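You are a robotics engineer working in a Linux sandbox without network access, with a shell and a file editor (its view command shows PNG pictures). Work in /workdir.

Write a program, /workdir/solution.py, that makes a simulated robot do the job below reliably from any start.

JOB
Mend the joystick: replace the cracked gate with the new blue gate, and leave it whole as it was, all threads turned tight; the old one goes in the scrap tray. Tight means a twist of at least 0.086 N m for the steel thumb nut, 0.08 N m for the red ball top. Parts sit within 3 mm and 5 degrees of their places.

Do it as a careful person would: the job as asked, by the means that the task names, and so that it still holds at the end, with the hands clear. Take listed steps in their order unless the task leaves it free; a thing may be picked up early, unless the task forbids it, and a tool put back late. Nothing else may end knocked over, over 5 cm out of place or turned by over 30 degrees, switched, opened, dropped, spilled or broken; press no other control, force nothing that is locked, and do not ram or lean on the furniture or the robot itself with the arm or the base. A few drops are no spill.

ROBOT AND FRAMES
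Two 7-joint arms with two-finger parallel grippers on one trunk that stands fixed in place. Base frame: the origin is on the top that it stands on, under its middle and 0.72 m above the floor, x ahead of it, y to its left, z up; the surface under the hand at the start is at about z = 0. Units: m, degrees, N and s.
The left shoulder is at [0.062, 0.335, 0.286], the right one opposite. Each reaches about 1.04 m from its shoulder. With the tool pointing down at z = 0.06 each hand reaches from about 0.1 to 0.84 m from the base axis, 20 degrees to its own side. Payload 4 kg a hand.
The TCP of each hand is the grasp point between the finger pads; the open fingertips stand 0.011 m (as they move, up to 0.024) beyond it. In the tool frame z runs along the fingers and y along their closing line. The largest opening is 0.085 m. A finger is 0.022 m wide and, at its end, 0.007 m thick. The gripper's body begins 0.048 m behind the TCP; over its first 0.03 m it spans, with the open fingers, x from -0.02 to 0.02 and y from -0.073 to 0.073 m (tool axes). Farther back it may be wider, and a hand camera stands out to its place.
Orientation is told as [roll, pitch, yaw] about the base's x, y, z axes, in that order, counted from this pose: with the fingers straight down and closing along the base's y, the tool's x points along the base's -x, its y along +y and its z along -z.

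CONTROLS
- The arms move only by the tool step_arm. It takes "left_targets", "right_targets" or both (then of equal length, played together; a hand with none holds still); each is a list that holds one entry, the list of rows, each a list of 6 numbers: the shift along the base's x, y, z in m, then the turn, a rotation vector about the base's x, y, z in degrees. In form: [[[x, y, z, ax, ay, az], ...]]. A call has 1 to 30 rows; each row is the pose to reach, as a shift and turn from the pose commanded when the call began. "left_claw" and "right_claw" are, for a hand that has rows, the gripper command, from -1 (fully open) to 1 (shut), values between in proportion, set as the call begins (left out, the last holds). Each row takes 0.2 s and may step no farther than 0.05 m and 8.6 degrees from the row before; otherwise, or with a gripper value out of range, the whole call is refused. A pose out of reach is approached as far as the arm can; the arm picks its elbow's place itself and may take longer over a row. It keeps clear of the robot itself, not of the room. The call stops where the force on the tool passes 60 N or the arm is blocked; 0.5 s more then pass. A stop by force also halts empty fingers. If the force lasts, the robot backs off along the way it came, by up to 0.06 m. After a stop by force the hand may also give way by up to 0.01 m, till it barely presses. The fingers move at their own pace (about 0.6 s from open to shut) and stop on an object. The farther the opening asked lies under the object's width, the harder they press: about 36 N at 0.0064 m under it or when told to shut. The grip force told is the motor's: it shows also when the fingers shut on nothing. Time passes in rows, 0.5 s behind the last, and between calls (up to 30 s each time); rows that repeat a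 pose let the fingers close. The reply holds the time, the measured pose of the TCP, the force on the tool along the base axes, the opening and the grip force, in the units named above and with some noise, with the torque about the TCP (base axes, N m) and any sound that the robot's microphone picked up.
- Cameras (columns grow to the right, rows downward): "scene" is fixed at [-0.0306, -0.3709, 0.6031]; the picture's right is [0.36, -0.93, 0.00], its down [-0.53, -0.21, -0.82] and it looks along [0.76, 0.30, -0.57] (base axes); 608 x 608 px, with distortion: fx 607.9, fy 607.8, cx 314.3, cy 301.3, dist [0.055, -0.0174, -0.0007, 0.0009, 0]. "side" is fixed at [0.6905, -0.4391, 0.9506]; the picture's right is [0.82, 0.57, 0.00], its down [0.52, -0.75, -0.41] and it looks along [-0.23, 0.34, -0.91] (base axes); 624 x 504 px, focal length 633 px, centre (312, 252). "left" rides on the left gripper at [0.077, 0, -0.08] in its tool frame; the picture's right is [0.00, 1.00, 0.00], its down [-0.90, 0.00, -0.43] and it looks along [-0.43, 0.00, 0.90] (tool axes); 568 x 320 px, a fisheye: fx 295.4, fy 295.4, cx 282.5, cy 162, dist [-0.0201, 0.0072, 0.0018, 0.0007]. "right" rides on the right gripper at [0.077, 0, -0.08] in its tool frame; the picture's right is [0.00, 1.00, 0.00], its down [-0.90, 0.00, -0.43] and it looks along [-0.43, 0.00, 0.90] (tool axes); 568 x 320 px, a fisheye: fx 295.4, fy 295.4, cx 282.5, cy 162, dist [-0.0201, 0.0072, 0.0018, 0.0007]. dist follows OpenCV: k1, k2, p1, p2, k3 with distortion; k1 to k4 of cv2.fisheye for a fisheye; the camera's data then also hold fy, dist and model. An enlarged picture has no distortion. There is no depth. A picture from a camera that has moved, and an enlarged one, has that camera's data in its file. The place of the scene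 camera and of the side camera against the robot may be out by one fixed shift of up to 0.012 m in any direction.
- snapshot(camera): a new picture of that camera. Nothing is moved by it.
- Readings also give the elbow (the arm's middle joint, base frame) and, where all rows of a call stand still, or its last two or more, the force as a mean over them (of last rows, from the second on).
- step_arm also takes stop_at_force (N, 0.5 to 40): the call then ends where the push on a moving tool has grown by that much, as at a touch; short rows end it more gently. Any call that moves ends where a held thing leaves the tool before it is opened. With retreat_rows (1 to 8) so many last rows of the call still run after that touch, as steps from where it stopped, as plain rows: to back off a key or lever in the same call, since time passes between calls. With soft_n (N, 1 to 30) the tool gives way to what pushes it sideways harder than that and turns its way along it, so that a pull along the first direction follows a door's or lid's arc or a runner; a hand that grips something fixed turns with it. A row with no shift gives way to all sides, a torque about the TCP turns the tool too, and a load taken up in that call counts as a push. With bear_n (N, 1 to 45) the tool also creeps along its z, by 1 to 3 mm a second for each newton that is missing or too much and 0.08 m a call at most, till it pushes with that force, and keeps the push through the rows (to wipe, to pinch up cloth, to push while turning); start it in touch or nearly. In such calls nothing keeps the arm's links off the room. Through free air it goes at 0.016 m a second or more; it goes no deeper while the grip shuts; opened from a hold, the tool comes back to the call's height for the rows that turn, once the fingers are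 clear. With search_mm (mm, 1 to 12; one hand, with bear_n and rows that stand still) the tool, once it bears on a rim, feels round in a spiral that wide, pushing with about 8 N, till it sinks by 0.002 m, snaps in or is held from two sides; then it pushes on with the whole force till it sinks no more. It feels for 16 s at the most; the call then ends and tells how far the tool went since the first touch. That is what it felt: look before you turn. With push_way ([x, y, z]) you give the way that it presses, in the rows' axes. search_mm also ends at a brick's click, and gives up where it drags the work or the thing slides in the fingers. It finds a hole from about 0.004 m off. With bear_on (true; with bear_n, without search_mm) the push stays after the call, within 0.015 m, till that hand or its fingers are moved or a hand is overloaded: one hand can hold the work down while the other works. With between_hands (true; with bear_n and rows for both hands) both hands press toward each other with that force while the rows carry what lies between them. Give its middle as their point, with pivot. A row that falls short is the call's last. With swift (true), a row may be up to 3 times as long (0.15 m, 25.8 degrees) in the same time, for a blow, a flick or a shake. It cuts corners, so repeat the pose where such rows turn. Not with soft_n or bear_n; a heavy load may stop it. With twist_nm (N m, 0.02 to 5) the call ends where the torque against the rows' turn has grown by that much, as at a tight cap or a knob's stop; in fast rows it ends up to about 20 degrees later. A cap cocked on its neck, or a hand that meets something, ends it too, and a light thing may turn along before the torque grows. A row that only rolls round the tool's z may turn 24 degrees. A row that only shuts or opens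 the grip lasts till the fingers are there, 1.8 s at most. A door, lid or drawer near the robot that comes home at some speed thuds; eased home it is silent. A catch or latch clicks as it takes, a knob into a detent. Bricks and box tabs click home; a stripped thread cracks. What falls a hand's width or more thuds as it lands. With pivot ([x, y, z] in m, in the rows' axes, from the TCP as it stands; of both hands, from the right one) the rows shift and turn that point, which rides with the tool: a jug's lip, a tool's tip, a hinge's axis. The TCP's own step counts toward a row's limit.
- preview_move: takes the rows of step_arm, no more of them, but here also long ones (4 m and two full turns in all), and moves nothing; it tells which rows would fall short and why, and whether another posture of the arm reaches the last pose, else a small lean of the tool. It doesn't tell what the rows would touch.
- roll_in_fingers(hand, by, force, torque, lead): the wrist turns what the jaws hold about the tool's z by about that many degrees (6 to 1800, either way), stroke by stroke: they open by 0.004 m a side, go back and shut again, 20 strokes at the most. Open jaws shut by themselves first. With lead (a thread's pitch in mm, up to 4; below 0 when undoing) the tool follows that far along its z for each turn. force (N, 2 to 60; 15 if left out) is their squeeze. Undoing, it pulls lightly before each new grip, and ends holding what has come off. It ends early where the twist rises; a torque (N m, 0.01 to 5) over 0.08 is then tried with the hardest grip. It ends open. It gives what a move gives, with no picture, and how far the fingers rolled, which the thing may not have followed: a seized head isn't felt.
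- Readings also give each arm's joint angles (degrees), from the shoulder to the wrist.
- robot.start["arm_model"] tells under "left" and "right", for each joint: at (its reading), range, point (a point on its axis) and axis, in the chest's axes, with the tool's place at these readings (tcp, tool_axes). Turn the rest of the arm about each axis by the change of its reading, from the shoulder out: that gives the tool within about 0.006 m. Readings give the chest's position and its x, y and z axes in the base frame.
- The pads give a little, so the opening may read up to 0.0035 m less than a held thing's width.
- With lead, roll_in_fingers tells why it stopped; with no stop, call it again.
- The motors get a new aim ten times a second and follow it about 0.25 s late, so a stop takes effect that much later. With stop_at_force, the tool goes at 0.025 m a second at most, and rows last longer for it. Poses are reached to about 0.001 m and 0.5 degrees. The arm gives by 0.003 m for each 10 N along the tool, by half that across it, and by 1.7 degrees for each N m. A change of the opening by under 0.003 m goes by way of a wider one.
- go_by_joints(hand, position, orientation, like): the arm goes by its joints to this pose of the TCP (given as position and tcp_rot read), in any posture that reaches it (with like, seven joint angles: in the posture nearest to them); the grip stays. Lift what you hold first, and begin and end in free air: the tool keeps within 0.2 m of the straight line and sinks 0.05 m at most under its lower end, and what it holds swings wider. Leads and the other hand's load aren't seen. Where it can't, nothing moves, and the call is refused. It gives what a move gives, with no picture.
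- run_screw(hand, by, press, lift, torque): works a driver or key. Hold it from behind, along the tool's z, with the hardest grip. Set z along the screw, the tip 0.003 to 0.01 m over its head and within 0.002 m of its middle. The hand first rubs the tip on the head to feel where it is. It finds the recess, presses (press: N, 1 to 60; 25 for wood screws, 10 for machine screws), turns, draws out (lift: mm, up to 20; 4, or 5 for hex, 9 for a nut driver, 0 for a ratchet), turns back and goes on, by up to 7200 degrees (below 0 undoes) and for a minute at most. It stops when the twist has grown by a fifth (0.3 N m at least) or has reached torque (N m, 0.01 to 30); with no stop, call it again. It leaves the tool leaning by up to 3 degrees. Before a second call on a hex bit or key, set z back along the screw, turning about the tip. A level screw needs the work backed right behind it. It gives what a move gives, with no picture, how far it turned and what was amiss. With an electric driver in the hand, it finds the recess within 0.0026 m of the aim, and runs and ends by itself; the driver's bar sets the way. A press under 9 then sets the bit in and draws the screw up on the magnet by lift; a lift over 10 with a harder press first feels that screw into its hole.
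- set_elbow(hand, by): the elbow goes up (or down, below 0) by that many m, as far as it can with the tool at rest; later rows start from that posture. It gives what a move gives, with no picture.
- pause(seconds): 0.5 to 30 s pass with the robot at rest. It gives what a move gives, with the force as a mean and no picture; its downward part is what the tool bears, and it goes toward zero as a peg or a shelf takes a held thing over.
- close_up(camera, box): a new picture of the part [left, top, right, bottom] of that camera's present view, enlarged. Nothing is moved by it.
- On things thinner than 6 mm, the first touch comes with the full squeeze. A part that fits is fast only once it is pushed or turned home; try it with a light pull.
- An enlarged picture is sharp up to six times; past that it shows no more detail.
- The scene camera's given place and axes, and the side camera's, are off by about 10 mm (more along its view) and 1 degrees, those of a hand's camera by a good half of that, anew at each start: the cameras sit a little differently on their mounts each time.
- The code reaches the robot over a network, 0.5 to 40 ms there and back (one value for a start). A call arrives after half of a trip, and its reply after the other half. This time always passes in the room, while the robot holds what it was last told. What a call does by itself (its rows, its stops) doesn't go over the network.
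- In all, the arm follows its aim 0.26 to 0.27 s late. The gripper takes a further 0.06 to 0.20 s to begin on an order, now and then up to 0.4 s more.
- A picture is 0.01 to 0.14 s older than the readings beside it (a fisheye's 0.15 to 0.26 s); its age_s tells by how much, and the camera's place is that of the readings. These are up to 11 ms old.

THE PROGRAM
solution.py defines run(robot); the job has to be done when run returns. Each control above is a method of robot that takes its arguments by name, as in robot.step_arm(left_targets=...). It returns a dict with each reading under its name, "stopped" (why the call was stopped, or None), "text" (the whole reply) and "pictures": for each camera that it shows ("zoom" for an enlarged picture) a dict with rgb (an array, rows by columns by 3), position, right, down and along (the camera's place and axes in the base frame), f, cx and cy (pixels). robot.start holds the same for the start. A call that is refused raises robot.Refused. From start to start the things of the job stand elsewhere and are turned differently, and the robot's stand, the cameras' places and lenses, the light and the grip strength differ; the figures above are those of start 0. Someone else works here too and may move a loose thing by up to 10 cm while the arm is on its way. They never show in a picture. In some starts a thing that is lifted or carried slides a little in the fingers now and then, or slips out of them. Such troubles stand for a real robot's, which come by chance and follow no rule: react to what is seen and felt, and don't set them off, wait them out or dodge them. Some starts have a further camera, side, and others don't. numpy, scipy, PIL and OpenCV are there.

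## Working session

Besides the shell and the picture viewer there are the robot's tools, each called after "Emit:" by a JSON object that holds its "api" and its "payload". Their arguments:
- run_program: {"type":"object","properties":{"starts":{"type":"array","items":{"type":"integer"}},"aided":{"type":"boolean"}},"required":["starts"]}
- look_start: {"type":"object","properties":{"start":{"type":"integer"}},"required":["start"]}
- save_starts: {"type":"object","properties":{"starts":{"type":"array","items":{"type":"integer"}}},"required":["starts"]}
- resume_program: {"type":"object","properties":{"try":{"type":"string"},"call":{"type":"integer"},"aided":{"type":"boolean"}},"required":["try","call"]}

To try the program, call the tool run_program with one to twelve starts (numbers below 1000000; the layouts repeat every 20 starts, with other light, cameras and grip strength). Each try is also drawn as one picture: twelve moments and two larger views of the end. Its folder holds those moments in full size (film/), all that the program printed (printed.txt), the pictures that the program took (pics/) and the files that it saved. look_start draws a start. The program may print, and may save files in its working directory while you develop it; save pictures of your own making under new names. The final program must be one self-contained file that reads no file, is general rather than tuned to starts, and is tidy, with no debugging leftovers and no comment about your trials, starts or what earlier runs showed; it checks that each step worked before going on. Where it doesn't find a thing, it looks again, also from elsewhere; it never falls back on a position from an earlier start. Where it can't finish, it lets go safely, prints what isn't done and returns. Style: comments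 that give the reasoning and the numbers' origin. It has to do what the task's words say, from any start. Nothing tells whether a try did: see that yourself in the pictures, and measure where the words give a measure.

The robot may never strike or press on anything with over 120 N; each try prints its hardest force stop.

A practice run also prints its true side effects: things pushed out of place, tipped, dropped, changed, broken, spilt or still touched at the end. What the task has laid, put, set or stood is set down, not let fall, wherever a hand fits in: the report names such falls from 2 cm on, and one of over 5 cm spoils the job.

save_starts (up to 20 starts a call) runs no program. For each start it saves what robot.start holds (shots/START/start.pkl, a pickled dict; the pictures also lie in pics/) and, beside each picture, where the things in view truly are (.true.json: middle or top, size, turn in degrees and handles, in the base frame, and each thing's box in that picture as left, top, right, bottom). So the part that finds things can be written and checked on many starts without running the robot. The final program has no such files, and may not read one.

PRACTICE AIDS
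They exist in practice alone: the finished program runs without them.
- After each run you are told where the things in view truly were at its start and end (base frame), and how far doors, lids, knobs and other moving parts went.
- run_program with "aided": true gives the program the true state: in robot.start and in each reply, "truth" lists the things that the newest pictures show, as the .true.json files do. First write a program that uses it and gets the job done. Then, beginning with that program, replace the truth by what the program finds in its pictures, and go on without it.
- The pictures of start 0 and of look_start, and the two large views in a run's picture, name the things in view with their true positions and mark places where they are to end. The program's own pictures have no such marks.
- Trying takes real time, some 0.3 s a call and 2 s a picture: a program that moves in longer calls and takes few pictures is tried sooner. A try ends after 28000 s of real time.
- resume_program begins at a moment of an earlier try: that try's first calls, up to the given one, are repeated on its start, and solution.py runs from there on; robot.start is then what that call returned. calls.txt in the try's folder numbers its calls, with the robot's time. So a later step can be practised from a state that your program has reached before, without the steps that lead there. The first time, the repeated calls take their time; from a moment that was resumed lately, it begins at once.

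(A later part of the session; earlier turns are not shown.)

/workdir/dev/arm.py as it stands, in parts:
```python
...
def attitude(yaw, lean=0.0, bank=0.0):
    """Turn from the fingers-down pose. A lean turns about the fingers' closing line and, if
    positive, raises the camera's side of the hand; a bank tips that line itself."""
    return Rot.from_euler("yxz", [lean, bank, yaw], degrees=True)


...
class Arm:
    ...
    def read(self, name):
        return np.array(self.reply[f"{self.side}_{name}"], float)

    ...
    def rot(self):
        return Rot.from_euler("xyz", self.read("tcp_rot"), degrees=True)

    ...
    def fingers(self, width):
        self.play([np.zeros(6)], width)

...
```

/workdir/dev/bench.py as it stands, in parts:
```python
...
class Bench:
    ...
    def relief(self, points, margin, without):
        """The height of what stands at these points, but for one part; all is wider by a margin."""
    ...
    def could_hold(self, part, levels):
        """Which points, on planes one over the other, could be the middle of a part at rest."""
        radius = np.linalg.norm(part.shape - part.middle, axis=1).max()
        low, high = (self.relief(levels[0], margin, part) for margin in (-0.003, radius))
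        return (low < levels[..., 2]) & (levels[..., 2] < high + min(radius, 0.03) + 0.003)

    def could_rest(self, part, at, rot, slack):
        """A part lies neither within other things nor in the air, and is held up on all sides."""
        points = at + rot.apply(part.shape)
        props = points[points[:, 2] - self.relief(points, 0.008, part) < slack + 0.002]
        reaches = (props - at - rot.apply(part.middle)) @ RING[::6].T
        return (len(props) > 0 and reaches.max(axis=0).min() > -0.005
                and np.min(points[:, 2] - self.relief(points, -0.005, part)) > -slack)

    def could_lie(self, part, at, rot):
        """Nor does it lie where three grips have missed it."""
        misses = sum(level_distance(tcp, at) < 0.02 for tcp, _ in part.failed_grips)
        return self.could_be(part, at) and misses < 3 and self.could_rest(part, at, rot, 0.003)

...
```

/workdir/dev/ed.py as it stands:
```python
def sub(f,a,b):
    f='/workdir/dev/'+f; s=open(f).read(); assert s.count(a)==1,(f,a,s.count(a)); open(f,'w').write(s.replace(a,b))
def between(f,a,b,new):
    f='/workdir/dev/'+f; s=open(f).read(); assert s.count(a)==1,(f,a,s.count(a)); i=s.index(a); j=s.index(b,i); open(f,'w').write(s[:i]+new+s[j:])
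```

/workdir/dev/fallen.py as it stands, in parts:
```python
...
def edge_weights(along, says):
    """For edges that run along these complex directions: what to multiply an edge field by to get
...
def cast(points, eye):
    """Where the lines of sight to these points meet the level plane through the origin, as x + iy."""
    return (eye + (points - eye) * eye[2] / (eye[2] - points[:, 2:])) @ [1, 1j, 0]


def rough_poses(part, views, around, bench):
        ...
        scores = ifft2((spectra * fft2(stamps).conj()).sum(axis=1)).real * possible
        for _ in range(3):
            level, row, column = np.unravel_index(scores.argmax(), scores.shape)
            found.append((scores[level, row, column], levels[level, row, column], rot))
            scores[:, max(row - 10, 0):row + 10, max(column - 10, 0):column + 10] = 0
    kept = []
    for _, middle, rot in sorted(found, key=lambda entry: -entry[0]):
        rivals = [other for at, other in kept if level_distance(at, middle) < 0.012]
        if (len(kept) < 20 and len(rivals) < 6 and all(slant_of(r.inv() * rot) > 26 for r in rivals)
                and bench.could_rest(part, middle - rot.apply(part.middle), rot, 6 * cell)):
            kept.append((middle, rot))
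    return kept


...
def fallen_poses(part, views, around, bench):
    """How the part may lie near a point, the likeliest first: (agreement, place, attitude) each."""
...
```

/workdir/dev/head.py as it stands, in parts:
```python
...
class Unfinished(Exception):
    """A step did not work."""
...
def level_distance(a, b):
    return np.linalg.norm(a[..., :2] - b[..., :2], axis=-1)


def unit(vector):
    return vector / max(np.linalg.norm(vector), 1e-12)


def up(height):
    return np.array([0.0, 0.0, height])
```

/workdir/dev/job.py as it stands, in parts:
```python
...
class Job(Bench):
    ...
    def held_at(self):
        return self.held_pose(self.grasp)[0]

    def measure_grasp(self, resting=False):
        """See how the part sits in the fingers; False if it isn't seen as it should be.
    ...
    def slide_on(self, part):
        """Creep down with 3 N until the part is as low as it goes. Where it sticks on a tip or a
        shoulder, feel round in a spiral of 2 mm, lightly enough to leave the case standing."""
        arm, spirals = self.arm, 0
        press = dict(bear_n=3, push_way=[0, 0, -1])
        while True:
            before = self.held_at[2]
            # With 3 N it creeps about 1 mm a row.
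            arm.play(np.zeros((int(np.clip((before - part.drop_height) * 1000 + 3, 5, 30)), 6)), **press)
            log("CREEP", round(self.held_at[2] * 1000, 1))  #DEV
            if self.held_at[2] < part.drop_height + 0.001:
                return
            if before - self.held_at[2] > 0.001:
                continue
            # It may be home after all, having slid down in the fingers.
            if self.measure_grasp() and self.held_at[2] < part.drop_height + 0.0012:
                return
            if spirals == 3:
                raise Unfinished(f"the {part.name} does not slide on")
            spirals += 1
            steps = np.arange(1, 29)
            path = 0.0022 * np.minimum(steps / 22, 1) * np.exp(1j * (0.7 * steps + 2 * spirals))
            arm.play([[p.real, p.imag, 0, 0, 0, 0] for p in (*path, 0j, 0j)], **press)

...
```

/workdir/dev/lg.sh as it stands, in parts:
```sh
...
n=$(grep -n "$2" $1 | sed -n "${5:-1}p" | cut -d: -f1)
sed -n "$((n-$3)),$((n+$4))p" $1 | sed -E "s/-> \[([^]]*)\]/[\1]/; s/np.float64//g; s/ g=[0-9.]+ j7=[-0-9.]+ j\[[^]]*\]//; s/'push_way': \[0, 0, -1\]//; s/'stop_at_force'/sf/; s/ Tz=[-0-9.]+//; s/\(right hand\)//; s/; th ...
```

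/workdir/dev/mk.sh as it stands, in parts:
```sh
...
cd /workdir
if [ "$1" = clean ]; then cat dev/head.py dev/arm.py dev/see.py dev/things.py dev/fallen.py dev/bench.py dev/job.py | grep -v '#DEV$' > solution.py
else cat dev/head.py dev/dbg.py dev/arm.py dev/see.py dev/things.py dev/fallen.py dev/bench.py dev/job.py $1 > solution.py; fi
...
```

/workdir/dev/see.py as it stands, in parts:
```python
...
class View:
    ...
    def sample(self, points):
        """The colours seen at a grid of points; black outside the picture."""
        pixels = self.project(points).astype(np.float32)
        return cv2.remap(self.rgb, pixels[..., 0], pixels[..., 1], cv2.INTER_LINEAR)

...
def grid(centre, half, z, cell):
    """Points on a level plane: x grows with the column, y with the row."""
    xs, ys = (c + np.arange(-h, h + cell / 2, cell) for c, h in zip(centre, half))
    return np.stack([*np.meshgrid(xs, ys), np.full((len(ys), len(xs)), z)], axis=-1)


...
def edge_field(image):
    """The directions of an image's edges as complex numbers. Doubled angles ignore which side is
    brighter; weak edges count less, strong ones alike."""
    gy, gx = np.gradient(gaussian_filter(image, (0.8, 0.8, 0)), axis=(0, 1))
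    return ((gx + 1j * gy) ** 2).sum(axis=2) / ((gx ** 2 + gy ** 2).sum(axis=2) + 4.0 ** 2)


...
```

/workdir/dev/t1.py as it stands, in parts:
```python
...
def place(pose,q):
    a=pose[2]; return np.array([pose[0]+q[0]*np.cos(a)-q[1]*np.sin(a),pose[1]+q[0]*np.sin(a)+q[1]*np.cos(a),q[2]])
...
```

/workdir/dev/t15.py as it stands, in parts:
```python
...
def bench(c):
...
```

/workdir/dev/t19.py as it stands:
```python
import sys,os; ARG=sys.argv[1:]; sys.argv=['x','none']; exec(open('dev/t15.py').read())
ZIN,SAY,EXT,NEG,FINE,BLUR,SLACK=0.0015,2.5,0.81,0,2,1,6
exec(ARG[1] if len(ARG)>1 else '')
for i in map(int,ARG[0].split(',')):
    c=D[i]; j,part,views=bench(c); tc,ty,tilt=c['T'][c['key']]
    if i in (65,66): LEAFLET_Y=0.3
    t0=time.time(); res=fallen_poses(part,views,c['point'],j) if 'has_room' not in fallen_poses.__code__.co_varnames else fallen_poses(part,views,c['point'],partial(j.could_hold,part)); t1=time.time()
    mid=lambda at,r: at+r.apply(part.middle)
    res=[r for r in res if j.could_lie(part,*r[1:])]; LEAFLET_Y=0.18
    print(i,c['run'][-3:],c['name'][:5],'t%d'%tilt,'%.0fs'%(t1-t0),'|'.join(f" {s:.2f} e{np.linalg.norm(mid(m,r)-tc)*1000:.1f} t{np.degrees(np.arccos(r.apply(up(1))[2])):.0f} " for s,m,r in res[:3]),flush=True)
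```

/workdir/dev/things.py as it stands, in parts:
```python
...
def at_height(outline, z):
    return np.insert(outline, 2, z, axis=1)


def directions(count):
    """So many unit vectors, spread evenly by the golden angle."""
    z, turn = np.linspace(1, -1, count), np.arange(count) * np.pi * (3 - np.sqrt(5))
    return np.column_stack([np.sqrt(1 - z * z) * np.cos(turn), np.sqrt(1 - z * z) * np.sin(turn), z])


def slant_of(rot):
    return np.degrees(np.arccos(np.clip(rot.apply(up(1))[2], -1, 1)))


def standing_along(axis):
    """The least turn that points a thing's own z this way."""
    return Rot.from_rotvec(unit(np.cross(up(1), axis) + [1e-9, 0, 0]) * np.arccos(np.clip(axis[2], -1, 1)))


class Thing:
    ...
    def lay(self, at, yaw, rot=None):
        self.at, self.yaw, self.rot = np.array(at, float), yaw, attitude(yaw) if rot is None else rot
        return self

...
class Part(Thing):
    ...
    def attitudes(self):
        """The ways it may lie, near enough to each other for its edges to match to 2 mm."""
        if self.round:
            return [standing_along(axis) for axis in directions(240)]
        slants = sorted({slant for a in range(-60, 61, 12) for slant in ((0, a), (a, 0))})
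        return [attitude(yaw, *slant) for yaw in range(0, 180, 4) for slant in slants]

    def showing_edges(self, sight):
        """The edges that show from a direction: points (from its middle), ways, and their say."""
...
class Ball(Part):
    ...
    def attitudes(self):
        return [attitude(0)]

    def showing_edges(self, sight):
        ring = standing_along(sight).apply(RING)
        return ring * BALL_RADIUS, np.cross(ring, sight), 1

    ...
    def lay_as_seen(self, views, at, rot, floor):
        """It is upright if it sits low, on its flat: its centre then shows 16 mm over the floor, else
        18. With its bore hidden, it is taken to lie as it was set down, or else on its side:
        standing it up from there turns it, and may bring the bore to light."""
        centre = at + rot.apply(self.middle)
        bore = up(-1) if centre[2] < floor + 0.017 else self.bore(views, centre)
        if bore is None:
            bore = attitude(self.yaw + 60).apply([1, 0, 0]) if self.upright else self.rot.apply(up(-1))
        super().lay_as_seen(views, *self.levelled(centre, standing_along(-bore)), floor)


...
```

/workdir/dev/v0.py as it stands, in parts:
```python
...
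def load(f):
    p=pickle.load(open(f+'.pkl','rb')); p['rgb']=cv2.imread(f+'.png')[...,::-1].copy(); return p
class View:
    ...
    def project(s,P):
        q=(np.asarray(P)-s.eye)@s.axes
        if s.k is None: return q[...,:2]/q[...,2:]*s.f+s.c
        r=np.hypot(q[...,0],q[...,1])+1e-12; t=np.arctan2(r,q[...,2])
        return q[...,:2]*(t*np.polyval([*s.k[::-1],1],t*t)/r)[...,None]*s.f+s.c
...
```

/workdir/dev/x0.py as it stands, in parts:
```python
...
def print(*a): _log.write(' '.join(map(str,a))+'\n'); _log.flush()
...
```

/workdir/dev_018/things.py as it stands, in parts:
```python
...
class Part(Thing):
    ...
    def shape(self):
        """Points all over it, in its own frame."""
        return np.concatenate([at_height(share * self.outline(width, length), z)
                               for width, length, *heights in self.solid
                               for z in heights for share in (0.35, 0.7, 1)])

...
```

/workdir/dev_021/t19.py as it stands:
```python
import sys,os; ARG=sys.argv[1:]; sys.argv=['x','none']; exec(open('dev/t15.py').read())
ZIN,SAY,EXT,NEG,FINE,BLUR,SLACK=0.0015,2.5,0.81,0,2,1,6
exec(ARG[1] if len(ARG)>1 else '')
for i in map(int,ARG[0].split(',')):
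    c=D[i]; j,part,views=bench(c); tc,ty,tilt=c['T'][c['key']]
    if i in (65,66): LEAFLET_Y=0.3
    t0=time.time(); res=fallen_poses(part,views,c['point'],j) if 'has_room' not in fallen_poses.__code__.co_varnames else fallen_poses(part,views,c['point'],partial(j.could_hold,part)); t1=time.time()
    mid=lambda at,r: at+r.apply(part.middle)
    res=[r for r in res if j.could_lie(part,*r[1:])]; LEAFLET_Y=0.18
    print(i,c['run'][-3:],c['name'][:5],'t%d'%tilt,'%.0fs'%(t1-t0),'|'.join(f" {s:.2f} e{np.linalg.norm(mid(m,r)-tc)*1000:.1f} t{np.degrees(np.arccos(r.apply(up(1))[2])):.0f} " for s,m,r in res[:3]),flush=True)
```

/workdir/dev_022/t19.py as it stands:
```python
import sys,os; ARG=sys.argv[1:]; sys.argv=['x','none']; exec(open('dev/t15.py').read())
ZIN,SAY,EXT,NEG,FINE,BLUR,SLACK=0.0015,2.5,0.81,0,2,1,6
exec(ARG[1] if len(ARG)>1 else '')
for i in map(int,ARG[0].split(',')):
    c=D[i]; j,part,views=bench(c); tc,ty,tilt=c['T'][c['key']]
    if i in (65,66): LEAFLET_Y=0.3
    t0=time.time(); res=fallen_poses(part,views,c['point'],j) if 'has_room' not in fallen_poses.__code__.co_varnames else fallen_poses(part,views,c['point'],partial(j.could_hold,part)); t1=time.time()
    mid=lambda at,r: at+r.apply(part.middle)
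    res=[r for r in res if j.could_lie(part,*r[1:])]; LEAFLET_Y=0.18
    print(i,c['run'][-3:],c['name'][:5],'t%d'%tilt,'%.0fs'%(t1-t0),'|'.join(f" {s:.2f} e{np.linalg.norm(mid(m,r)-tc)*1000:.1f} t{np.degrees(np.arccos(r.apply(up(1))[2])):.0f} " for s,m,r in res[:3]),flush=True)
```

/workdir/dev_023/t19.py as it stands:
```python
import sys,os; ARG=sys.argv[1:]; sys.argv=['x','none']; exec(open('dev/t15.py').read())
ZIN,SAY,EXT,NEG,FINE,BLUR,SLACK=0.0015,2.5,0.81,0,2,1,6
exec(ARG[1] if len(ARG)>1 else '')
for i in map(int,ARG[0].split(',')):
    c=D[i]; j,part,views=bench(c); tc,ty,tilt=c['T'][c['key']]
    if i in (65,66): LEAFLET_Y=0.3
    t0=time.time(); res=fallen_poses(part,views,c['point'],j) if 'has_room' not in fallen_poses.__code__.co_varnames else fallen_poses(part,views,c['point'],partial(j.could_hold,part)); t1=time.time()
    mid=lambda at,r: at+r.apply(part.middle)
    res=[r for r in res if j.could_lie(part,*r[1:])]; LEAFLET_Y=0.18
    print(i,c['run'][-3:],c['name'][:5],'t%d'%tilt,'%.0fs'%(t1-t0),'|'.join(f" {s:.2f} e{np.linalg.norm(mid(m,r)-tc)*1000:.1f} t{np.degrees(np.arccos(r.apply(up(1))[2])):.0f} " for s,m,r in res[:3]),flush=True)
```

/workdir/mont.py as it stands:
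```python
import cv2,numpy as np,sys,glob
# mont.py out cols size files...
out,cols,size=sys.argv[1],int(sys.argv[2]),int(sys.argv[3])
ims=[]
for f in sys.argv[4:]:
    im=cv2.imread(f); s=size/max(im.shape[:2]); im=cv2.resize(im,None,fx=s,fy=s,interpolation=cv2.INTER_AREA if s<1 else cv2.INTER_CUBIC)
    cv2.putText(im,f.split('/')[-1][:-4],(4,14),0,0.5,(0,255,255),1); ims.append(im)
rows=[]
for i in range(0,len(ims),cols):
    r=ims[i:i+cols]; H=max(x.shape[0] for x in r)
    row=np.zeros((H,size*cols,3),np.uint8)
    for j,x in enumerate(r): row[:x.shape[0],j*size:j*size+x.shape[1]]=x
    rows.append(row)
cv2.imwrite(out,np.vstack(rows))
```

View /tmp/m.png

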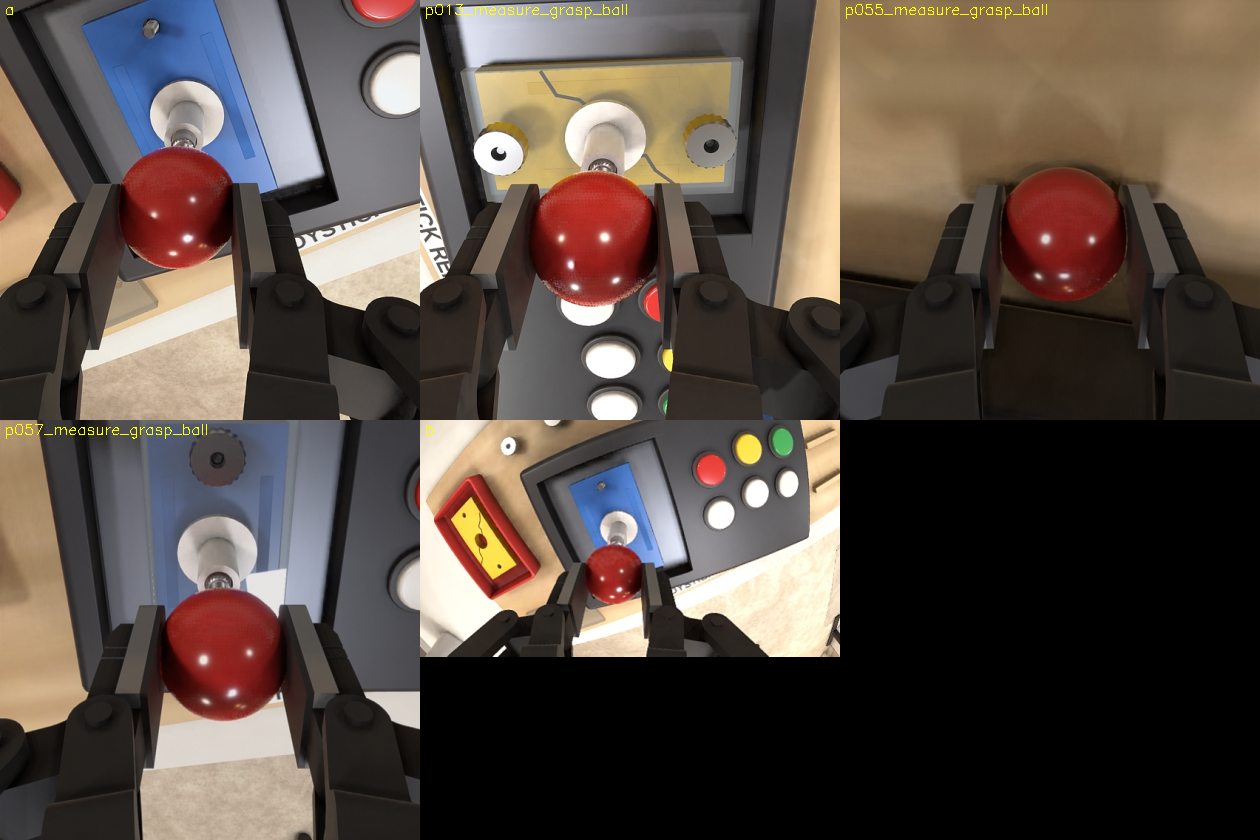

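```bash
cd /workdir; cat > /tmp/ed1.py <<'E'
import sys; sys.path.insert(0,'/workdir/dev')
from ed import *
sub('job.py',"""            # It may be home after all, having slid down in the fingers.
            if self.measure_grasp() and self.held_at[2] < part.drop_height + 0.0012:
                return
            if spirals == 3:
                raise Unfinished(f"the {part.name} does not slide on")
""","""            # It may be home after all, having slid down in the fingers. Pictures tell that to 2 mm,
            # and the least that any tip holds a part up by is the ball's 3 mm.
            self.measure_grasp()
            if self.held_at[2] < part.drop_height + 0.0023:
                return
            if spirals == 3:
                if part.pitch and self.held_at[2] < part.entry + 0.002:
                    return  # a turn will show whether it is on its thread
                raise Unfinished(f"the {part.name} does not slide on")
""")
sub('things.py',"""        \"\"\"It is upright if it sits low, on its flat: its centre then shows 16 mm over the floor, else
        18. With its bore hidden, it is taken to lie as it was set down, or else on its side:
        standing it up from there turns it, and may bring the bore to light.\"\"\"
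        centre = at + rot.apply(self.middle)
        bore = up(-1) if centre[2] < floor + 0.017 else self.bore(views, centre)
""","""        \"\"\"It is upright on the shaft, or if it sits low, on its flat: its centre then shows 16 mm over
        the floor, else 18. With its bore hidden, it is taken to lie as it was set down, or else on
        its side: standing it up from there turns it, and may bring the bore to light.\"\"\"
        centre = at + rot.apply(self.middle)
        stands = floor == self.drop_height or centre[2] < floor + 0.017
        bore = up(-1) if stands else self.bore(views, centre)
""")
E
python3 /tmp/ed1.py; cat dev/t15.py; python3 dev/t14.py 'runs/018_*' 'runs/020_*' 'runs/021_*' 'runs/022_*' 'runs/023_*' 'runs/025_*'; python3 - <<'E'
import pickle,numpy as np
D=pickle.load(open('/workdir/dev/falls.pkl','rb'))
for i,c in enumerate(D):
    if 'gate' in c['name']:
        t=c['T'][c['key']]
        if 'cover' in c['name'] or t[2]>3: print(i,c['run'][5:8],c['run'][-3:],c['name'][:5],np.round(t[0]*1000).astype(int),t[1],t[2],end=' | ')
E
```

```text
__name__='x'; exec(open('dev/t9.py').read())
def log(*a):
    if a[0]=='BORE': print('    ',*a)
import os; SAY=float(os.environ.get('SAY',3)); SZ=float(os.environ.get('SZ',0.75))
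D=pickle.load(open('dev/falls.pkl','rb'))
def bench(c):
    P=[load(f) for f in c['pics']]; views=[View(p,p['mount']) for p in P]; T=c['T']
    j=layout(int(c['run'].split('start')[1])%20); j.set_case(P[0]['case'])
    part=[p for p in j.parts if p.name==c['name']][0]
    steel=[k for k in T if k.startswith('steel') and k!=c['key']]
    for p in j.parts:
        if p is part: p.on_stack=False; p.astray=True; p.at=c['point'].copy(); continue
        key={'ball':'red ball','dust':'white dust','gate':'clear','cracked':'cracked','blue':'blue'}.get(p.name.split()[0])
        k=steel.pop() if key is None and steel else next((k for k in T if key and k.startswith(key)),None)
        if k: p.lay(T[k][0]-up(p.size[2]/2),T[k][1] or 0); p.on_stack=j.is_seated(p)
    return j,part,views
sel=sys.argv[1] if len(sys.argv)>1 else 'brp'
for i,c in enumerate(D):
    k=c['name'].split()[0]
    if ('b' if k=='ball' else 'r' if k in('dust','first','second') else 'p') not in sel and str(i) not in sel.split(','): continue
    j,part,views=bench(c); tc,ty,tilt=c['T'][c['key']]
    t0=time.time(); res=fallen_poses(part,views,c['point'],j); t1=time.time()
    mid=lambda at,r: at+r.apply(part.middle)
    print(i,c['run'][-3:],k,'true t%d z%.0f'%(tilt,tc[2]*1000),'%.1fs'%(t1-t0),'|'.join(f" {s:.2f} z{mid(m,r)[2]*1000:.1f} e{np.linalg.norm(mid(m,r)-tc)*1000:.1f} t{np.degrees(np.arccos(r.apply(up(1))[2])):.0f} {j.could_lie(part,m,r):d} " for s,m,r in res[:4]))
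    res=[r for r in res if j.could_lie(part,*r[1:])]
    if res:
        part.lay_as_seen(views,*res[0][1:],j.floor(part,res[0][1])); t0=time.time()
        g=j.usual_grips(part); pin=None if g else j.open_pinch(part)
        print('      case',np.round(local(j.case,part.at+part.rot.apply(part.middle))*1000),'z%.1f'%((part.at+part.rot.apply(part.middle))[2]*1000),'tilt %.0f'%np.degrees(np.arccos(part.rot.apply(up(1))[2])),'seated',j.is_seated(part),'usual',len(g),'pinch',pin and (np.round(pin[1]).tolist(),round(pin[2]),pin[3]),'' if g or pin else ('drag',j.way_out(part)),'%.1fs'%(time.time()-t0))
211
1 018 200 gate  [ 594 -196   54] -79.0 0.0 | 2 018 200 gate  [ 609 -315   10] 95.0 0.0 | 3 018 200 crack [ 563 -165   50] 2.0 17.0 | 4 018 200 crack [ 563 -165   50] 2.0 17.0 | 12 018 202 gate  [ 519 -277   32] 57.0 52.0 | 13 018 202 gate  [ 518 -278   31] 55.0 50.0 | 14 018 202 gate  [ 518 -278   31] 55.0 50.0 | 18 018 203 gate  [ 430 -298   10] 77.0 0.0 | 33 018 207 gate  [ 423 -308   10] 89.0 0.0 | 35 018 207 gate  [ 426 -303   10] 86.0 0.0 | 40 020 208 crack [ 403 -154   27] -91.0 13.0 | 43 020 208 gate  [ 549 -239   47] 0.0 45.0 | 44 020 208 gate  [ 549 -239   47] 0.0 45.0 | 49 020 209 crack [ 433 -161   28] -92.0 13.0 | 51 020 209 gate  [ 583 -319   10] -1.0 0.0 | 64 020 211 gate  [ 499 -309   10] -44.0 0.0 | 69 020 212 gate  [ 550 -100   36] -153.0 30.0 | 70 020 212 gate  [519 -64  10] 99.0 0.0 | 78 020 213 gate  [ 457 -264   34] -56.0 24.0 | 79 020 213 gate  [ 457 -264   34] -56.0 24.0 | 80 020 213 gate  [ 434 -296   10] 3.0 0.0 | 88 020 215 blue  [ 842 -108   33] -46.0 35.0 | 89 020 215 blue  [ 842 -108   33] -46.0 35.0 | 92 020 215 gate  [ 600 -204   50] 11.0 0.0 | 93 020 215 gate  [ 600 -204   50] 11.0 0.0 | 99 021 208 gate  [ 542 -250   41] 0.0 36.0 | 100 021 208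 gate  [ 548 -300   10] -1.0 0.0 | 102 021 208 gate  [ 547 -297   10] 0.0 0.0 | 111 021 210 gate  [ 598 -104   36] 23.0 29.0 | 112 021 210 gate  [574 -81  10] 13.0 0.0 | 114 021 210 blue  [ 856 -108   20] -152.0 180.0 | 115 021 210 blue  [ 856 -108   20] -152.0 180.0 | 130 021 214 gate  [ 462 -223   10] -86.0 0.0 | 134 021 214 crack [660  -8  15] 116.0 4.0 | 135 021 214 crack [660  -8  15] 116.0 4.0 | 138 021 216 crack [ 485 -206   36] -85.0 24.0 | 143 021 217 gate  [ 586 -141   51] -164.0 53.0 | 144 021 217 gate  [ 586 -141   51] -164.0 53.0 | 145 021 217 gate  [561 -72  10] 95.0 0.0 | 146 021 217 crack [ 527 -199   47] 82.0 40.0 | 148 021 217 gate  [563 -76  10] 15.0 0.0 | 164 021 218 crack [ 421 -203   29] -92.0 15.0 | 166 021 218 gate  [ 572 -236   50] -7.0 0.0 | 167 021 218 gate  [ 572 -236   50] -7.0 0.0 | 174 021 219 gate  [ 526 -232   57] -39.0 10.0 | 175 021 219 gate  [ 455 -321   10] -87.0 0.0 | 180 022 222 blue  [ 893 -143   20] -80.0 9.0 | 182 022 225 blue  [ 802 -137   48] -93.0 47.0 | 183 022 225 blue  [ 802 -137   48] -93.0 47.0 | 184 022 227 blue  [ 769 -135   17] -100.0 5.0 | 187 022 231 blue  [ 794 -148   61] -77.0 14.0 | 189 022 232 blue  [791 -74  42] -82.0 33.0 | 196 022 238 blue  [ 771 -151   16] -96.0 5.0 | 198 023 240 crack [ 435 -181   28] -76.0 13.0 | 200 023 243 crack [ 567 -247   50] 74.0 8.0 | 205 025 315 gate  [ 600 -202   54] -97.0 0.0 | 206 025 315 gate  [560 -66  10] 5.0 0.0 | 207 025 318 gate  [ 392 -286   10] -91.0 0.0 | 208 025 318 gate  [ 392 -287   10] -91.0 0.0 | 209 025 318 gate  [ 392 -287   10] -91.0 0.0 | 210 025 322 gate  [ 477 -301   10] -45.0 0.0 | 
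```

```bash
cd /workdir; python3 - <<'E'
import pickle,os
D=pickle.load(open('/workdir/dev/falls.pkl','rb'))
os.system('python3 mont.py /tmp/m.png 6 300 '+' '.join(p+'.png' for i in (205,1,174,143,43,92,12,69) for p in D[i]['pics']))
E
grep -n "FALLEN\|CHANGES" runs/025_start315/log.txt | cut -c1-260; (OMP_NUM_THREADS=1 python3 dev/t19.py 205,1,174,143,43 > /tmp/a.txt & OMP_NUM_THREADS=1 python3 dev/t19.py 92,12,69,166,99 > /tmp/b.txt; wait); cat /tmp/a.txt /tmp/b.txt
```

```text
340:FALLEN gate cover [ 599. -204.  103.] | 0.51 [ 601.3 -204.7   43.8] t8 0 | 0.44 [ 599.1 -205.1   43.9] t13 0 | 0.43 [ 600.4 -202.4   50.1] t20 0 | 0.37 [ 613.5 -209.2  111.7] t49 0 | 0.40 [ 601.6 -250.7   81.2] t74 0
343:CHANGES [([938.0, -450.0], 0.05), ([976.0, -450.0], 0.05), ([544.0, -224.0], 0.07), ([656.0, -194.0], 0.05)]
346:CHANGES [([558.0, -216.0], 0.06), ([654.0, -186.0], 0.4), ([220.0, -52.0], 0.05)]
353:FALLEN gate cover [ 654. -186.   15.] | 0.49 [ 599.5 -204.9   43.4] t9 0 | 0.45 [ 630.6 -225.    81.8] t52 0 | 0.42 [ 598.9 -205.5   44.2] t20 0 | 0.42 [ 630.2 -210.3   99.9] t51 0 | 0.43 [ 632.6 -242.5   82. ] t73 0
360:FALLEN gate cover [ 617. -176.   81.] | 0.70 [ 599.8 -202.4   54.3] t0 1 | 0.49 [ 599.7 -204.4   43.4] t14 0 | 0.44 [ 598.7 -204.7   42.6] t9 0 | 0.42 [ 612.  -169.7   81.7] t58 1 | 0.40 [ 619.5 -205.8  101.3] t47 0
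393:FALLEN gate cover [560. -65.   7.] | 0.76 [560.3 -65.7  10.6] t0 1 | 0.41 [615.6 -56.5  54.6] t63 0 | 0.41 [ 597.2 -102.7   84.8] t49 0 | 0.39 [596.2 -23.2  34.9] t77 1 | 0.34 [557.2 -36.1  30.4] t60 0
205 315 gate  t0 6s  0.61 e1.1 t6 | 0.41 e44.3 t53 | 0.39 e40.5 t53 
1 200 gate  t0 6s  0.70 e0.6 t0 | 0.64 e0.7 t0 | 0.32 e59.8 t72 
174 219 gate  t10 6s  0.74 e0.3 t10 | 0.74 e0.3 t10 | 0.73 e0.3 t10 
143 217 gate  t53 7s  0.56 e1.6 t53 | 0.28 e30.7 t57 | 0.23 e61.3 t6 
43 208 gate  t45 6s  0.66 e0.9 t45 | 0.20 e96.5 t40 | 0.16 e92.4 t41 
92 215 gate  t0 6s  0.63 e0.6 t0 | 0.26 e17.9 t22 | 0.11 e97.8 t75 
12 202 gate  t52 6s  0.57 e0.4 t53 | 0.60 e74.4 t88 | 0.25 e26.3 t65 
69 212 gate  t30 6s  0.61 e1.7 t31 | 0.42 e74.4 t105 | 0.35 e69.1 t54 
166 218 gate  t0 6s  0.36 e89.1 t86 | 0.32 e89.6 t85 | 0.22 e26.7 t16 
99 208 gate  t36 6s  0.70 e0.4 t36 | 0.20 e66.4 t16 | 0.20 e65.8 t0 
```

View /tmp/m.png

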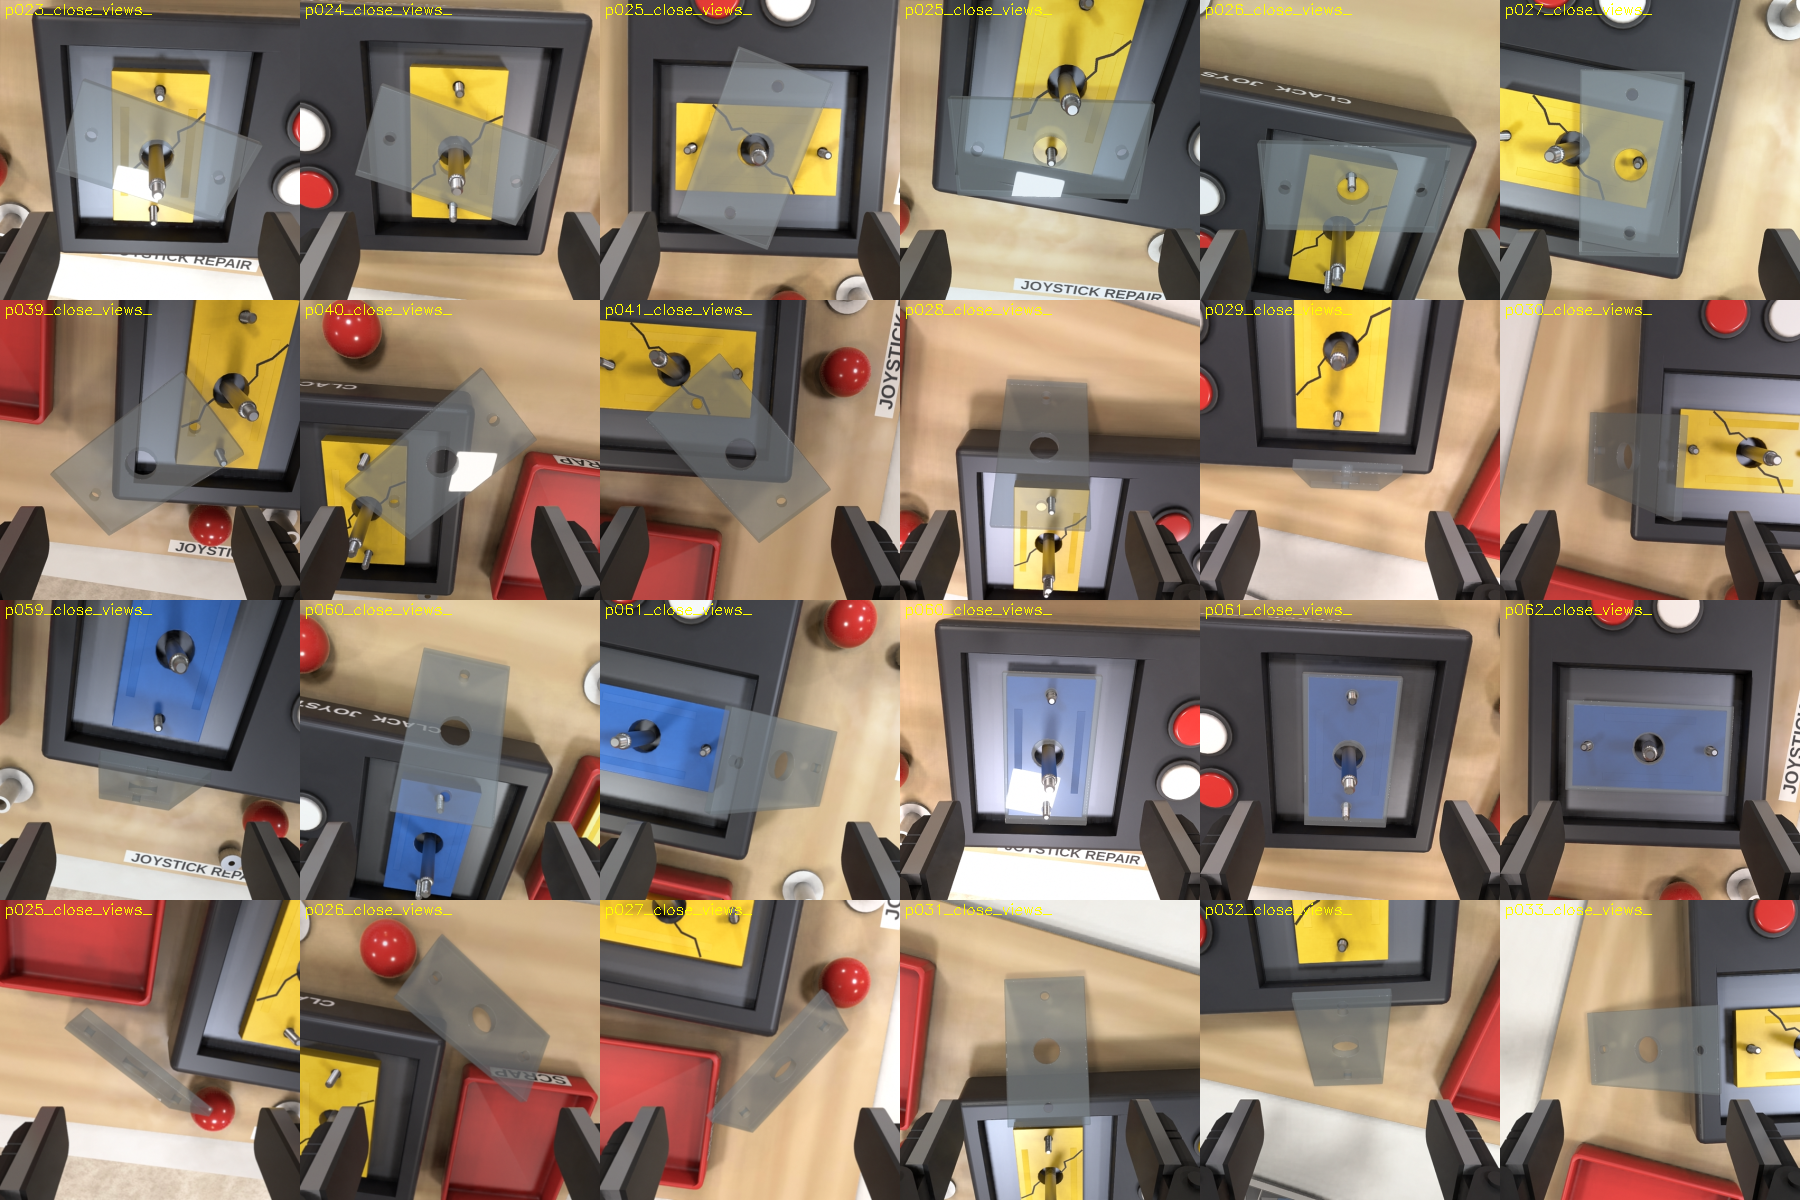

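```bash
cd /workdir; cat > dev/t27.py <<'E'
# synthetic covers over real backgrounds
import sys,os; ARG=sys.argv[1:]; sys.argv=['x','none']; exec(open('dev/t15.py').read())
BG=[]
for i,c in enumerate(D):
    if c['name'] in('blue gate','cracked gate') and abs(c['T'][c['key']][0][2]-0.042)<0.002 and c['T'][c['key']][2]<2: BG.append(i)
print(BG)
def render(view,part,at,rot):
    img=view.picture['rgb'].astype(np.float32); S=3; h,w=img.shape[:2]
    px=lambda o,z: np.round((view.project(at+rot.apply(at_height(o,z)))+0.5)*S-0.5).astype(np.int32)
    box=np.array([[-1,-1],[1,-1],[1,1],[-1,1]])*part.size[:2]/2
    m=np.zeros((h*S,w*S),np.uint8); cv2.fillConvexPoly(m,cv2.convexHull(np.vstack([px(box,0),px(box,.006)])),255)
    for o,*_ in part.edges[1:]:
        a,b=np.zeros((2,*m.shape),np.uint8); cv2.fillPoly(a,[px(o,0)],255); cv2.fillPoly(b,[px(o,.006)],255); m[(a&b)>0]=0
    m=cv2.GaussianBlur(cv2.resize(m,(w,h),interpolation=cv2.INTER_AREA).astype(np.float32)/255,(0,0),0.8)[...,None]*0.6
    view.rgb=(img*(1-m)+m*np.array([125,133,135])+m*np.random.default_rng(0).normal(0,1.5,img.shape)).astype(np.float32)
for seed in range(int(ARG[0]),int(ARG[1])):
    rng=np.random.default_rng(seed); c=D[BG[seed%len(BG)]]; j,g,views=bench(c); g.lay(place(j.case,g.seat),j.case[2]); part=j.cover
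    while 1:
        s=rng.uniform(5,58); a=rng.uniform(0,6.28); rot=Rot.from_rotvec([s*np.cos(a),s*np.sin(a),0],degrees=True)*attitude(rng.uniform(0,180))
        at=place(j.case,[*rng.normal(0,0.014,2),0]); p=at+rot.apply(part.shape); at[2]=np.max(j.relief(p,-0.003,part)-p[:,2])
        if j.could_rest(part,at,rot,0.001) and at[2]<0.085: break
    for v in views: render(v,part,at,rot)
    if len(ARG)>2: cv2.imwrite('/tmp/s%d.png'%seed,np.hstack([v.rgb[...,::-1] for v in views]))
    mid=lambda at,r: at+r.apply(part.middle); tc=mid(at,rot)
    t0=time.time(); res=fallen_poses(part,views,c['point'],j); t1=time.time()
    res=[r for r in res if j.could_lie(part,*r[1:])]
    print(seed,'t%d z%d'%(s,tc[2]*1000),'OK ' if res and np.linalg.norm(mid(*res[0][1:])-tc)<0.004 else 'BAD','%.0fs'%(t1-t0),'|'.join(f" {s:.2f} e{np.linalg.norm(mid(m,r)-tc)*1000:.1f} a{slant_of(r.inv()*rot):.0f} " for s,m,r in res[:3]),flush=True)
E
(OMP_NUM_THREADS=1 python3 dev/t27.py 0 10 w > /tmp/a.txt & OMP_NUM_THREADS=1 python3 dev/t27.py 10 20 > /tmp/b.txt; wait); cat /tmp/a.txt /tmp/b.txt
cat > /tmp/ed1.py <<'E'
import sys; sys.path.insert(0,'/workdir/dev')
from ed import *
sub('things.py',"""        slants = sorted({slant for a in range(-60, 61, 12) for slant in ((0, a), (a, 0))})
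        return [attitude(yaw, *slant) for yaw in range(0, 180, 4) for slant in slants]
""","""        slants = [standing_along(axis) for axis in directions(280) if axis[2] > 0.45]
        return [slant * attitude(yaw) for slant in slants for yaw in range(0, 180, 4)]

    def turn_between(self, first, second):
        \"\"\"By how much two of its attitudes look different.\"\"\"
        turn = first.inv() * second
        if self.round:
            return slant_of(turn)
        return np.degrees(min(turn.magnitude(), (turn * attitude(180)).magnitude()))
""")
sub('fallen.py',"""        if (len(kept) < 20 and len(rivals) < 6 and all(slant_of(r.inv() * rot) > 26 for r in rivals)
                and bench.could_rest(part, middle - rot.apply(part.middle), rot, 6 * cell)):
            kept.append((middle, rot))
""","""        if (len(kept) < 20 and len(rivals) < 8 and all(part.turn_between(r, rot) > 26 for r in rivals)
                and bench.could_rest(part, middle - rot.apply(part.middle), rot, 6 * cell)):
            kept.append((middle, rot))
""")
E
python3 /tmp/ed1.py; (OMP_NUM_THREADS=1 python3 dev/t27.py 0 10 > /tmp/a.txt & OMP_NUM_THREADS=1 python3 dev/t27.py 10 20 > /tmp/b.txt; wait); cat /tmp/a.txt /tmp/b.txt
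```

```text
[42, 101]
0 t38 z67 BAD 6s  0.33 e83.9 a109 | 0.29 e77.1 a84 
1 t27 z67 OK  6s  0.34 e0.9 a7 | 0.29 e45.8 a67 | 0.31 e76.8 a95 
2 t43 z79 BAD 6s  0.36 e21.9 a42 | 0.27 e73.9 a103 | 0.27 e85.6 a87 
3 t9 z55 OK  6s  0.53 e0.5 a1 | 0.32 e85.9 a108 | 0.31 e84.0 a88 
4 t24 z81 OK  6s  0.44 e0.2 a0 | 0.27 e68.5 a110 | 0.26 e70.2 a111 
5 t25 z77 OK  7s  0.46 e0.3 a1 | 0.46 e0.3 a1 | 0.34 e52.4 a74 
6 t33 z68 BAD 7s  0.37 e28.4 a42 | 0.31 e99.5 a70 | 0.29 e65.5 a122 
7 t38 z84 BAD 7s  0.38 e54.2 a109 | 0.31 e95.9 a78 
8 t22 z69 BAD 7s  0.35 e10.9 a30 | 0.30 e109.3 a87 | 0.26 e7.9 a16 
9 t51 z81 BAD 7s  0.36 e63.3 a111 | 0.25 e23.2 a24 | 0.23 e5.4 a4 
[42, 101]
10 t55 z85 BAD 7s  0.29 e26.2 a67 | 0.31 e74.5 a102 | 0.32 e79.6 a103 
11 t11 z58 OK  7s  0.46 e0.5 a0 | 0.21 e26.5 a14 
12 t17 z63 OK  5s  0.54 e0.4 a1 | 0.54 e0.4 a1 | 0.46 e1.8 a4 
13 t18 z61 OK  6s  0.46 e0.4 a0 | 0.42 e1.6 a5 | 0.41 e1.0 a7 
14 t44 z77 BAD 5s  0.37 e47.6 a95 | 0.37 e62.4 a120 | 0.31 e90.9 a69 
15 t12 z63 OK  6s  0.46 e0.5 a1 | 0.46 e0.5 a1 
16 t14 z67 OK  7s  0.47 e0.4 a2 | 0.47 e0.4 a2 | 0.36 e83.2 a81 
17 t25 z74 OK  6s  0.43 e0.4 a1 | 0.43 e0.5 a0 | 0.34 e32.9 a31 
18 t26 z77 OK  6s  0.43 e0.3 a0 | 0.36 e66.3 a59 | 0.31 e53.6 a63 
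19 t27 z68 OK  6s  0.43 e0.4 a0 | 0.40 e35.4 a78 | 0.33 e5.7 a13 
[42, 101]
0 t38 z67 BAD 19s  0.54 e62.0 a101 | 0.35 e37.5 a57 | 0.25 e74.3 a85 
1 t27 z67 OK  18s  0.45 e0.4 a1 | 0.31 e87.5 a98 | 0.24 e13.7 a53 
2 t43 z79 BAD 16s  0.36 e21.5 a41 | 0.34 e74.0 a104 
3 t9 z55 OK  16s  0.53 e0.5 a1 | 0.52 e0.5 a1 | 0.25 e81.7 a89 
4 t24 z81 OK  17s  0.44 e0.2 a0 | 0.44 e0.3 a1 | 0.47 e63.0 a119 
5 t25 z77 OK  17s  0.45 e0.3 a1 | 0.45 e0.4 a2 | 0.39 e3.0 a4 
6 t33 z68 OK  16s  0.40 e0.4 a0 | 0.22 e97.7 a70 | 0.19 e99.9 a71 
7 t38 z84 BAD 19s 
8 t22 z69 OK  19s  0.41 e0.3 a0 | 0.40 e65.8 a63 | 0.37 e54.8 a62 
9 t51 z81 BAD 17s  0.29 e4.0 a7 | 0.23 e15.7 a32 
[42, 101]
10 t55 z85 BAD 19s  0.37 e83.1 a67 | 0.31 e44.8 a59 | 0.29 e79.0 a103 
11 t11 z58 OK  18s  0.46 e0.6 a0 | 0.46 e0.5 a0 | 0.34 e34.0 a65 
12 t17 z63 OK  16s  0.54 e0.4 a1 | 0.54 e0.4 a1 | 0.31 e100.1 a77 
13 t18 z61 OK  16s  0.47 e0.4 a0 | 0.46 e0.4 a1 | 0.42 e1.0 a10 
14 t44 z77 BAD 17s  0.22 e40.2 a26 | 0.22 e87.1 a127 | 0.19 e80.6 a128 
15 t12 z63 OK  17s  0.45 e0.4 a1 | 0.40 e2.4 a7 | 0.32 e105.4 a85 
16 t14 z67 OK  17s  0.47 e0.4 a2 | 0.47 e0.4 a2 | 0.39 e2.9 a14 
17 t25 z74 OK  16s  0.43 e0.5 a1 | 0.36 e3.6 a12 | 0.33 e19.3 a45 
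18 t26 z77 BAD 19s  0.22 e111.9 a79 | 0.09 e47.6 a77 
19 t27 z68 BAD 17s  0.52 e56.7 a53 | 0.43 e0.3 a0 | 0.31 e16.6 a11 [ WARN:0@0.349] global loadsave.cpp:1063 imwrite_ Unsupported depth image for selected encoder is fallbacked to CV_8U.
```

```bash
cd /workdir; cat > dev/t28.py <<'E'
# rank of the true pose in the rough stage, under variants
import sys; A2=sys.argv[1:]; sys.argv=['x','0','0']; exec(open('dev/t27.py').read())
def synth(seed):
    rng=np.random.default_rng(seed); c=D[BG[seed%len(BG)]]; j,g,views=bench(c); g.lay(place(j.case,g.seat),j.case[2]); part=j.cover
    while 1:
        s=rng.uniform(5,58); a=rng.uniform(0,6.28); rot=Rot.from_rotvec([s*np.cos(a),s*np.sin(a),0],degrees=True)*attitude(rng.uniform(0,180))
        at=place(j.case,[*rng.normal(0,0.014,2),0]); p=at+rot.apply(part.shape); at[2]=np.max(j.relief(p,-0.003,part)-p[:,2])
        if j.could_rest(part,at,rot,0.001) and at[2]<0.085: break
    for v in views: render(v,part,at,rot)
    return j,part,views,c['point'],at+rot.apply(part.middle),rot
if __name__=='x' and A2 and A2[0]!='-':
  for seed in map(int,A2[0].split(',')):
    j,part,views,around,tc,trot=synth(seed); around=around[:2]; cell=0.002
    levels=np.array([grid(around,[64*cell-cell/2]*2,z,cell) for z in np.arange(0.008,0.11,4*cell)])
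    F=np.array([[edge_field(v.sample(p)) for v in views] for p in levels],np.complex64)
    SP={b:fft2(gaussian_filter(F,b,axes=(2,3))) for b in (0,1)}
    possible=j.could_hold(part,levels)*(1-2*level_distance(levels,around)); found={b:[] for b in SP}
    for rot in part.attitudes():
        stamps=np.zeros(F.shape[1:],np.complex64)
        for view,stamp in zip(views,stamps):
            eye=view.eye-[*around,0.04]; points,ways,says=part.showing_edges(rot.inv().apply(unit(eye)))
            spots,ahead=(cast(rot.apply(p),eye) for p in (points,points+0.0001*ways)); spots,along=np.round(spots/cell),ahead-spots
            np.add.at(stamp,(spots.imag.astype(int),spots.real.astype(int)),edge_weights(along,says).conj())
        S=fft2(stamps).conj()
        for b in SP:
            sc=ifft2((SP[b]*S).sum(axis=1)).real*possible
            for _ in range(3):
                l,r,c=np.unravel_index(sc.argmax(),sc.shape); found[b].append((sc[l,r,c],levels[l,r,c],rot)); sc[:,max(r-10,0):r+10,max(c-10,0):c+10]=0
    out=f'{seed} d{level_distance(tc,around)*1000:.0f} t{slant_of(trot):.0f}'
    for b in SP:
        kept=[]; L=sorted(found[b],key=lambda e:-e[0]); hit=None
        for s,m,r in L:
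            if all(part.turn_between(o,r)>26 for a,o in kept if level_distance(a,m)<0.012) and j.could_rest(part,m-r.apply(part.middle),r,6*cell):
                kept.append((m,r))
                if np.linalg.norm(m-tc)<0.012 and part.turn_between(r,trot)<18: hit=(len(kept),round(s,2),round(np.linalg.norm(m-tc)*1000),round(part.turn_between(r,trot))); break
                if len(kept)>400: break
        best=max((s for s,m,r in L if np.linalg.norm(m-tc)<0.012 and part.turn_between(r,trot)<18),default=0)
        out+=f' | b{b} top {L[0][0]:.2f} true {best:.2f} rank {hit}'
    print(out.replace('np.float64',''),flush=True)
E
(OMP_NUM_THREADS=1 python3 dev/t28.py 0,2,7,9 > /tmp/a.txt & OMP_NUM_THREADS=1 python3 dev/t28.py 10,14,18,19 > /tmp/b.txt; wait); cat /tmp/a.txt /tmp/b.txt; python3 mont.py /tmp/m.png 2 900 /tmp/s0.png /tmp/s2.png /tmp/s7.png /tmp/s9.png
```

```text
[42, 101]
0 d7 t39 | b0 top 1.53 true 1.09 rank None | b1 top 1.29 true 0.82 rank None
2 d9 t44 | b0 top 1.56 true 0.87 rank None | b1 top 1.26 true 0.00 rank None
7 d16 t38 | b0 top 1.72 true 0.87 rank (33, (0.87), 6, 11) | b1 top 1.41 true 0.69 rank (45, (0.69), 5, 8)
9 d20 t51 | b0 top 1.73 true 0.98 rank (15, (0.98), 3, 10) | b1 top 1.39 true 0.80 rank (18, (0.8), 4, 12)
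[42, 101]
10 d6 t56 | b0 top 1.60 true 0.85 rank None | b1 top 1.30 true 0.56 rank (111, (0.56), 11, 12)
14 d39 t45 | b0 top 1.59 true 0.73 rank (113, (0.73), 2, 15) | b1 top 1.35 true 0.56 rank (145, (0.52), 2, 17)
18 d34 t26 | b0 top 1.59 true 0.88 rank (47, (0.85), 6, 14) | b1 top 1.32 true 0.66 rank (69, (0.63), 6, 14)
19 d12 t27 | b0 top 1.67 true 1.20 rank (2, (1.2), 4, 9) | b1 top 1.35 true 0.85 rank (13, (0.85), 4, 9)
```

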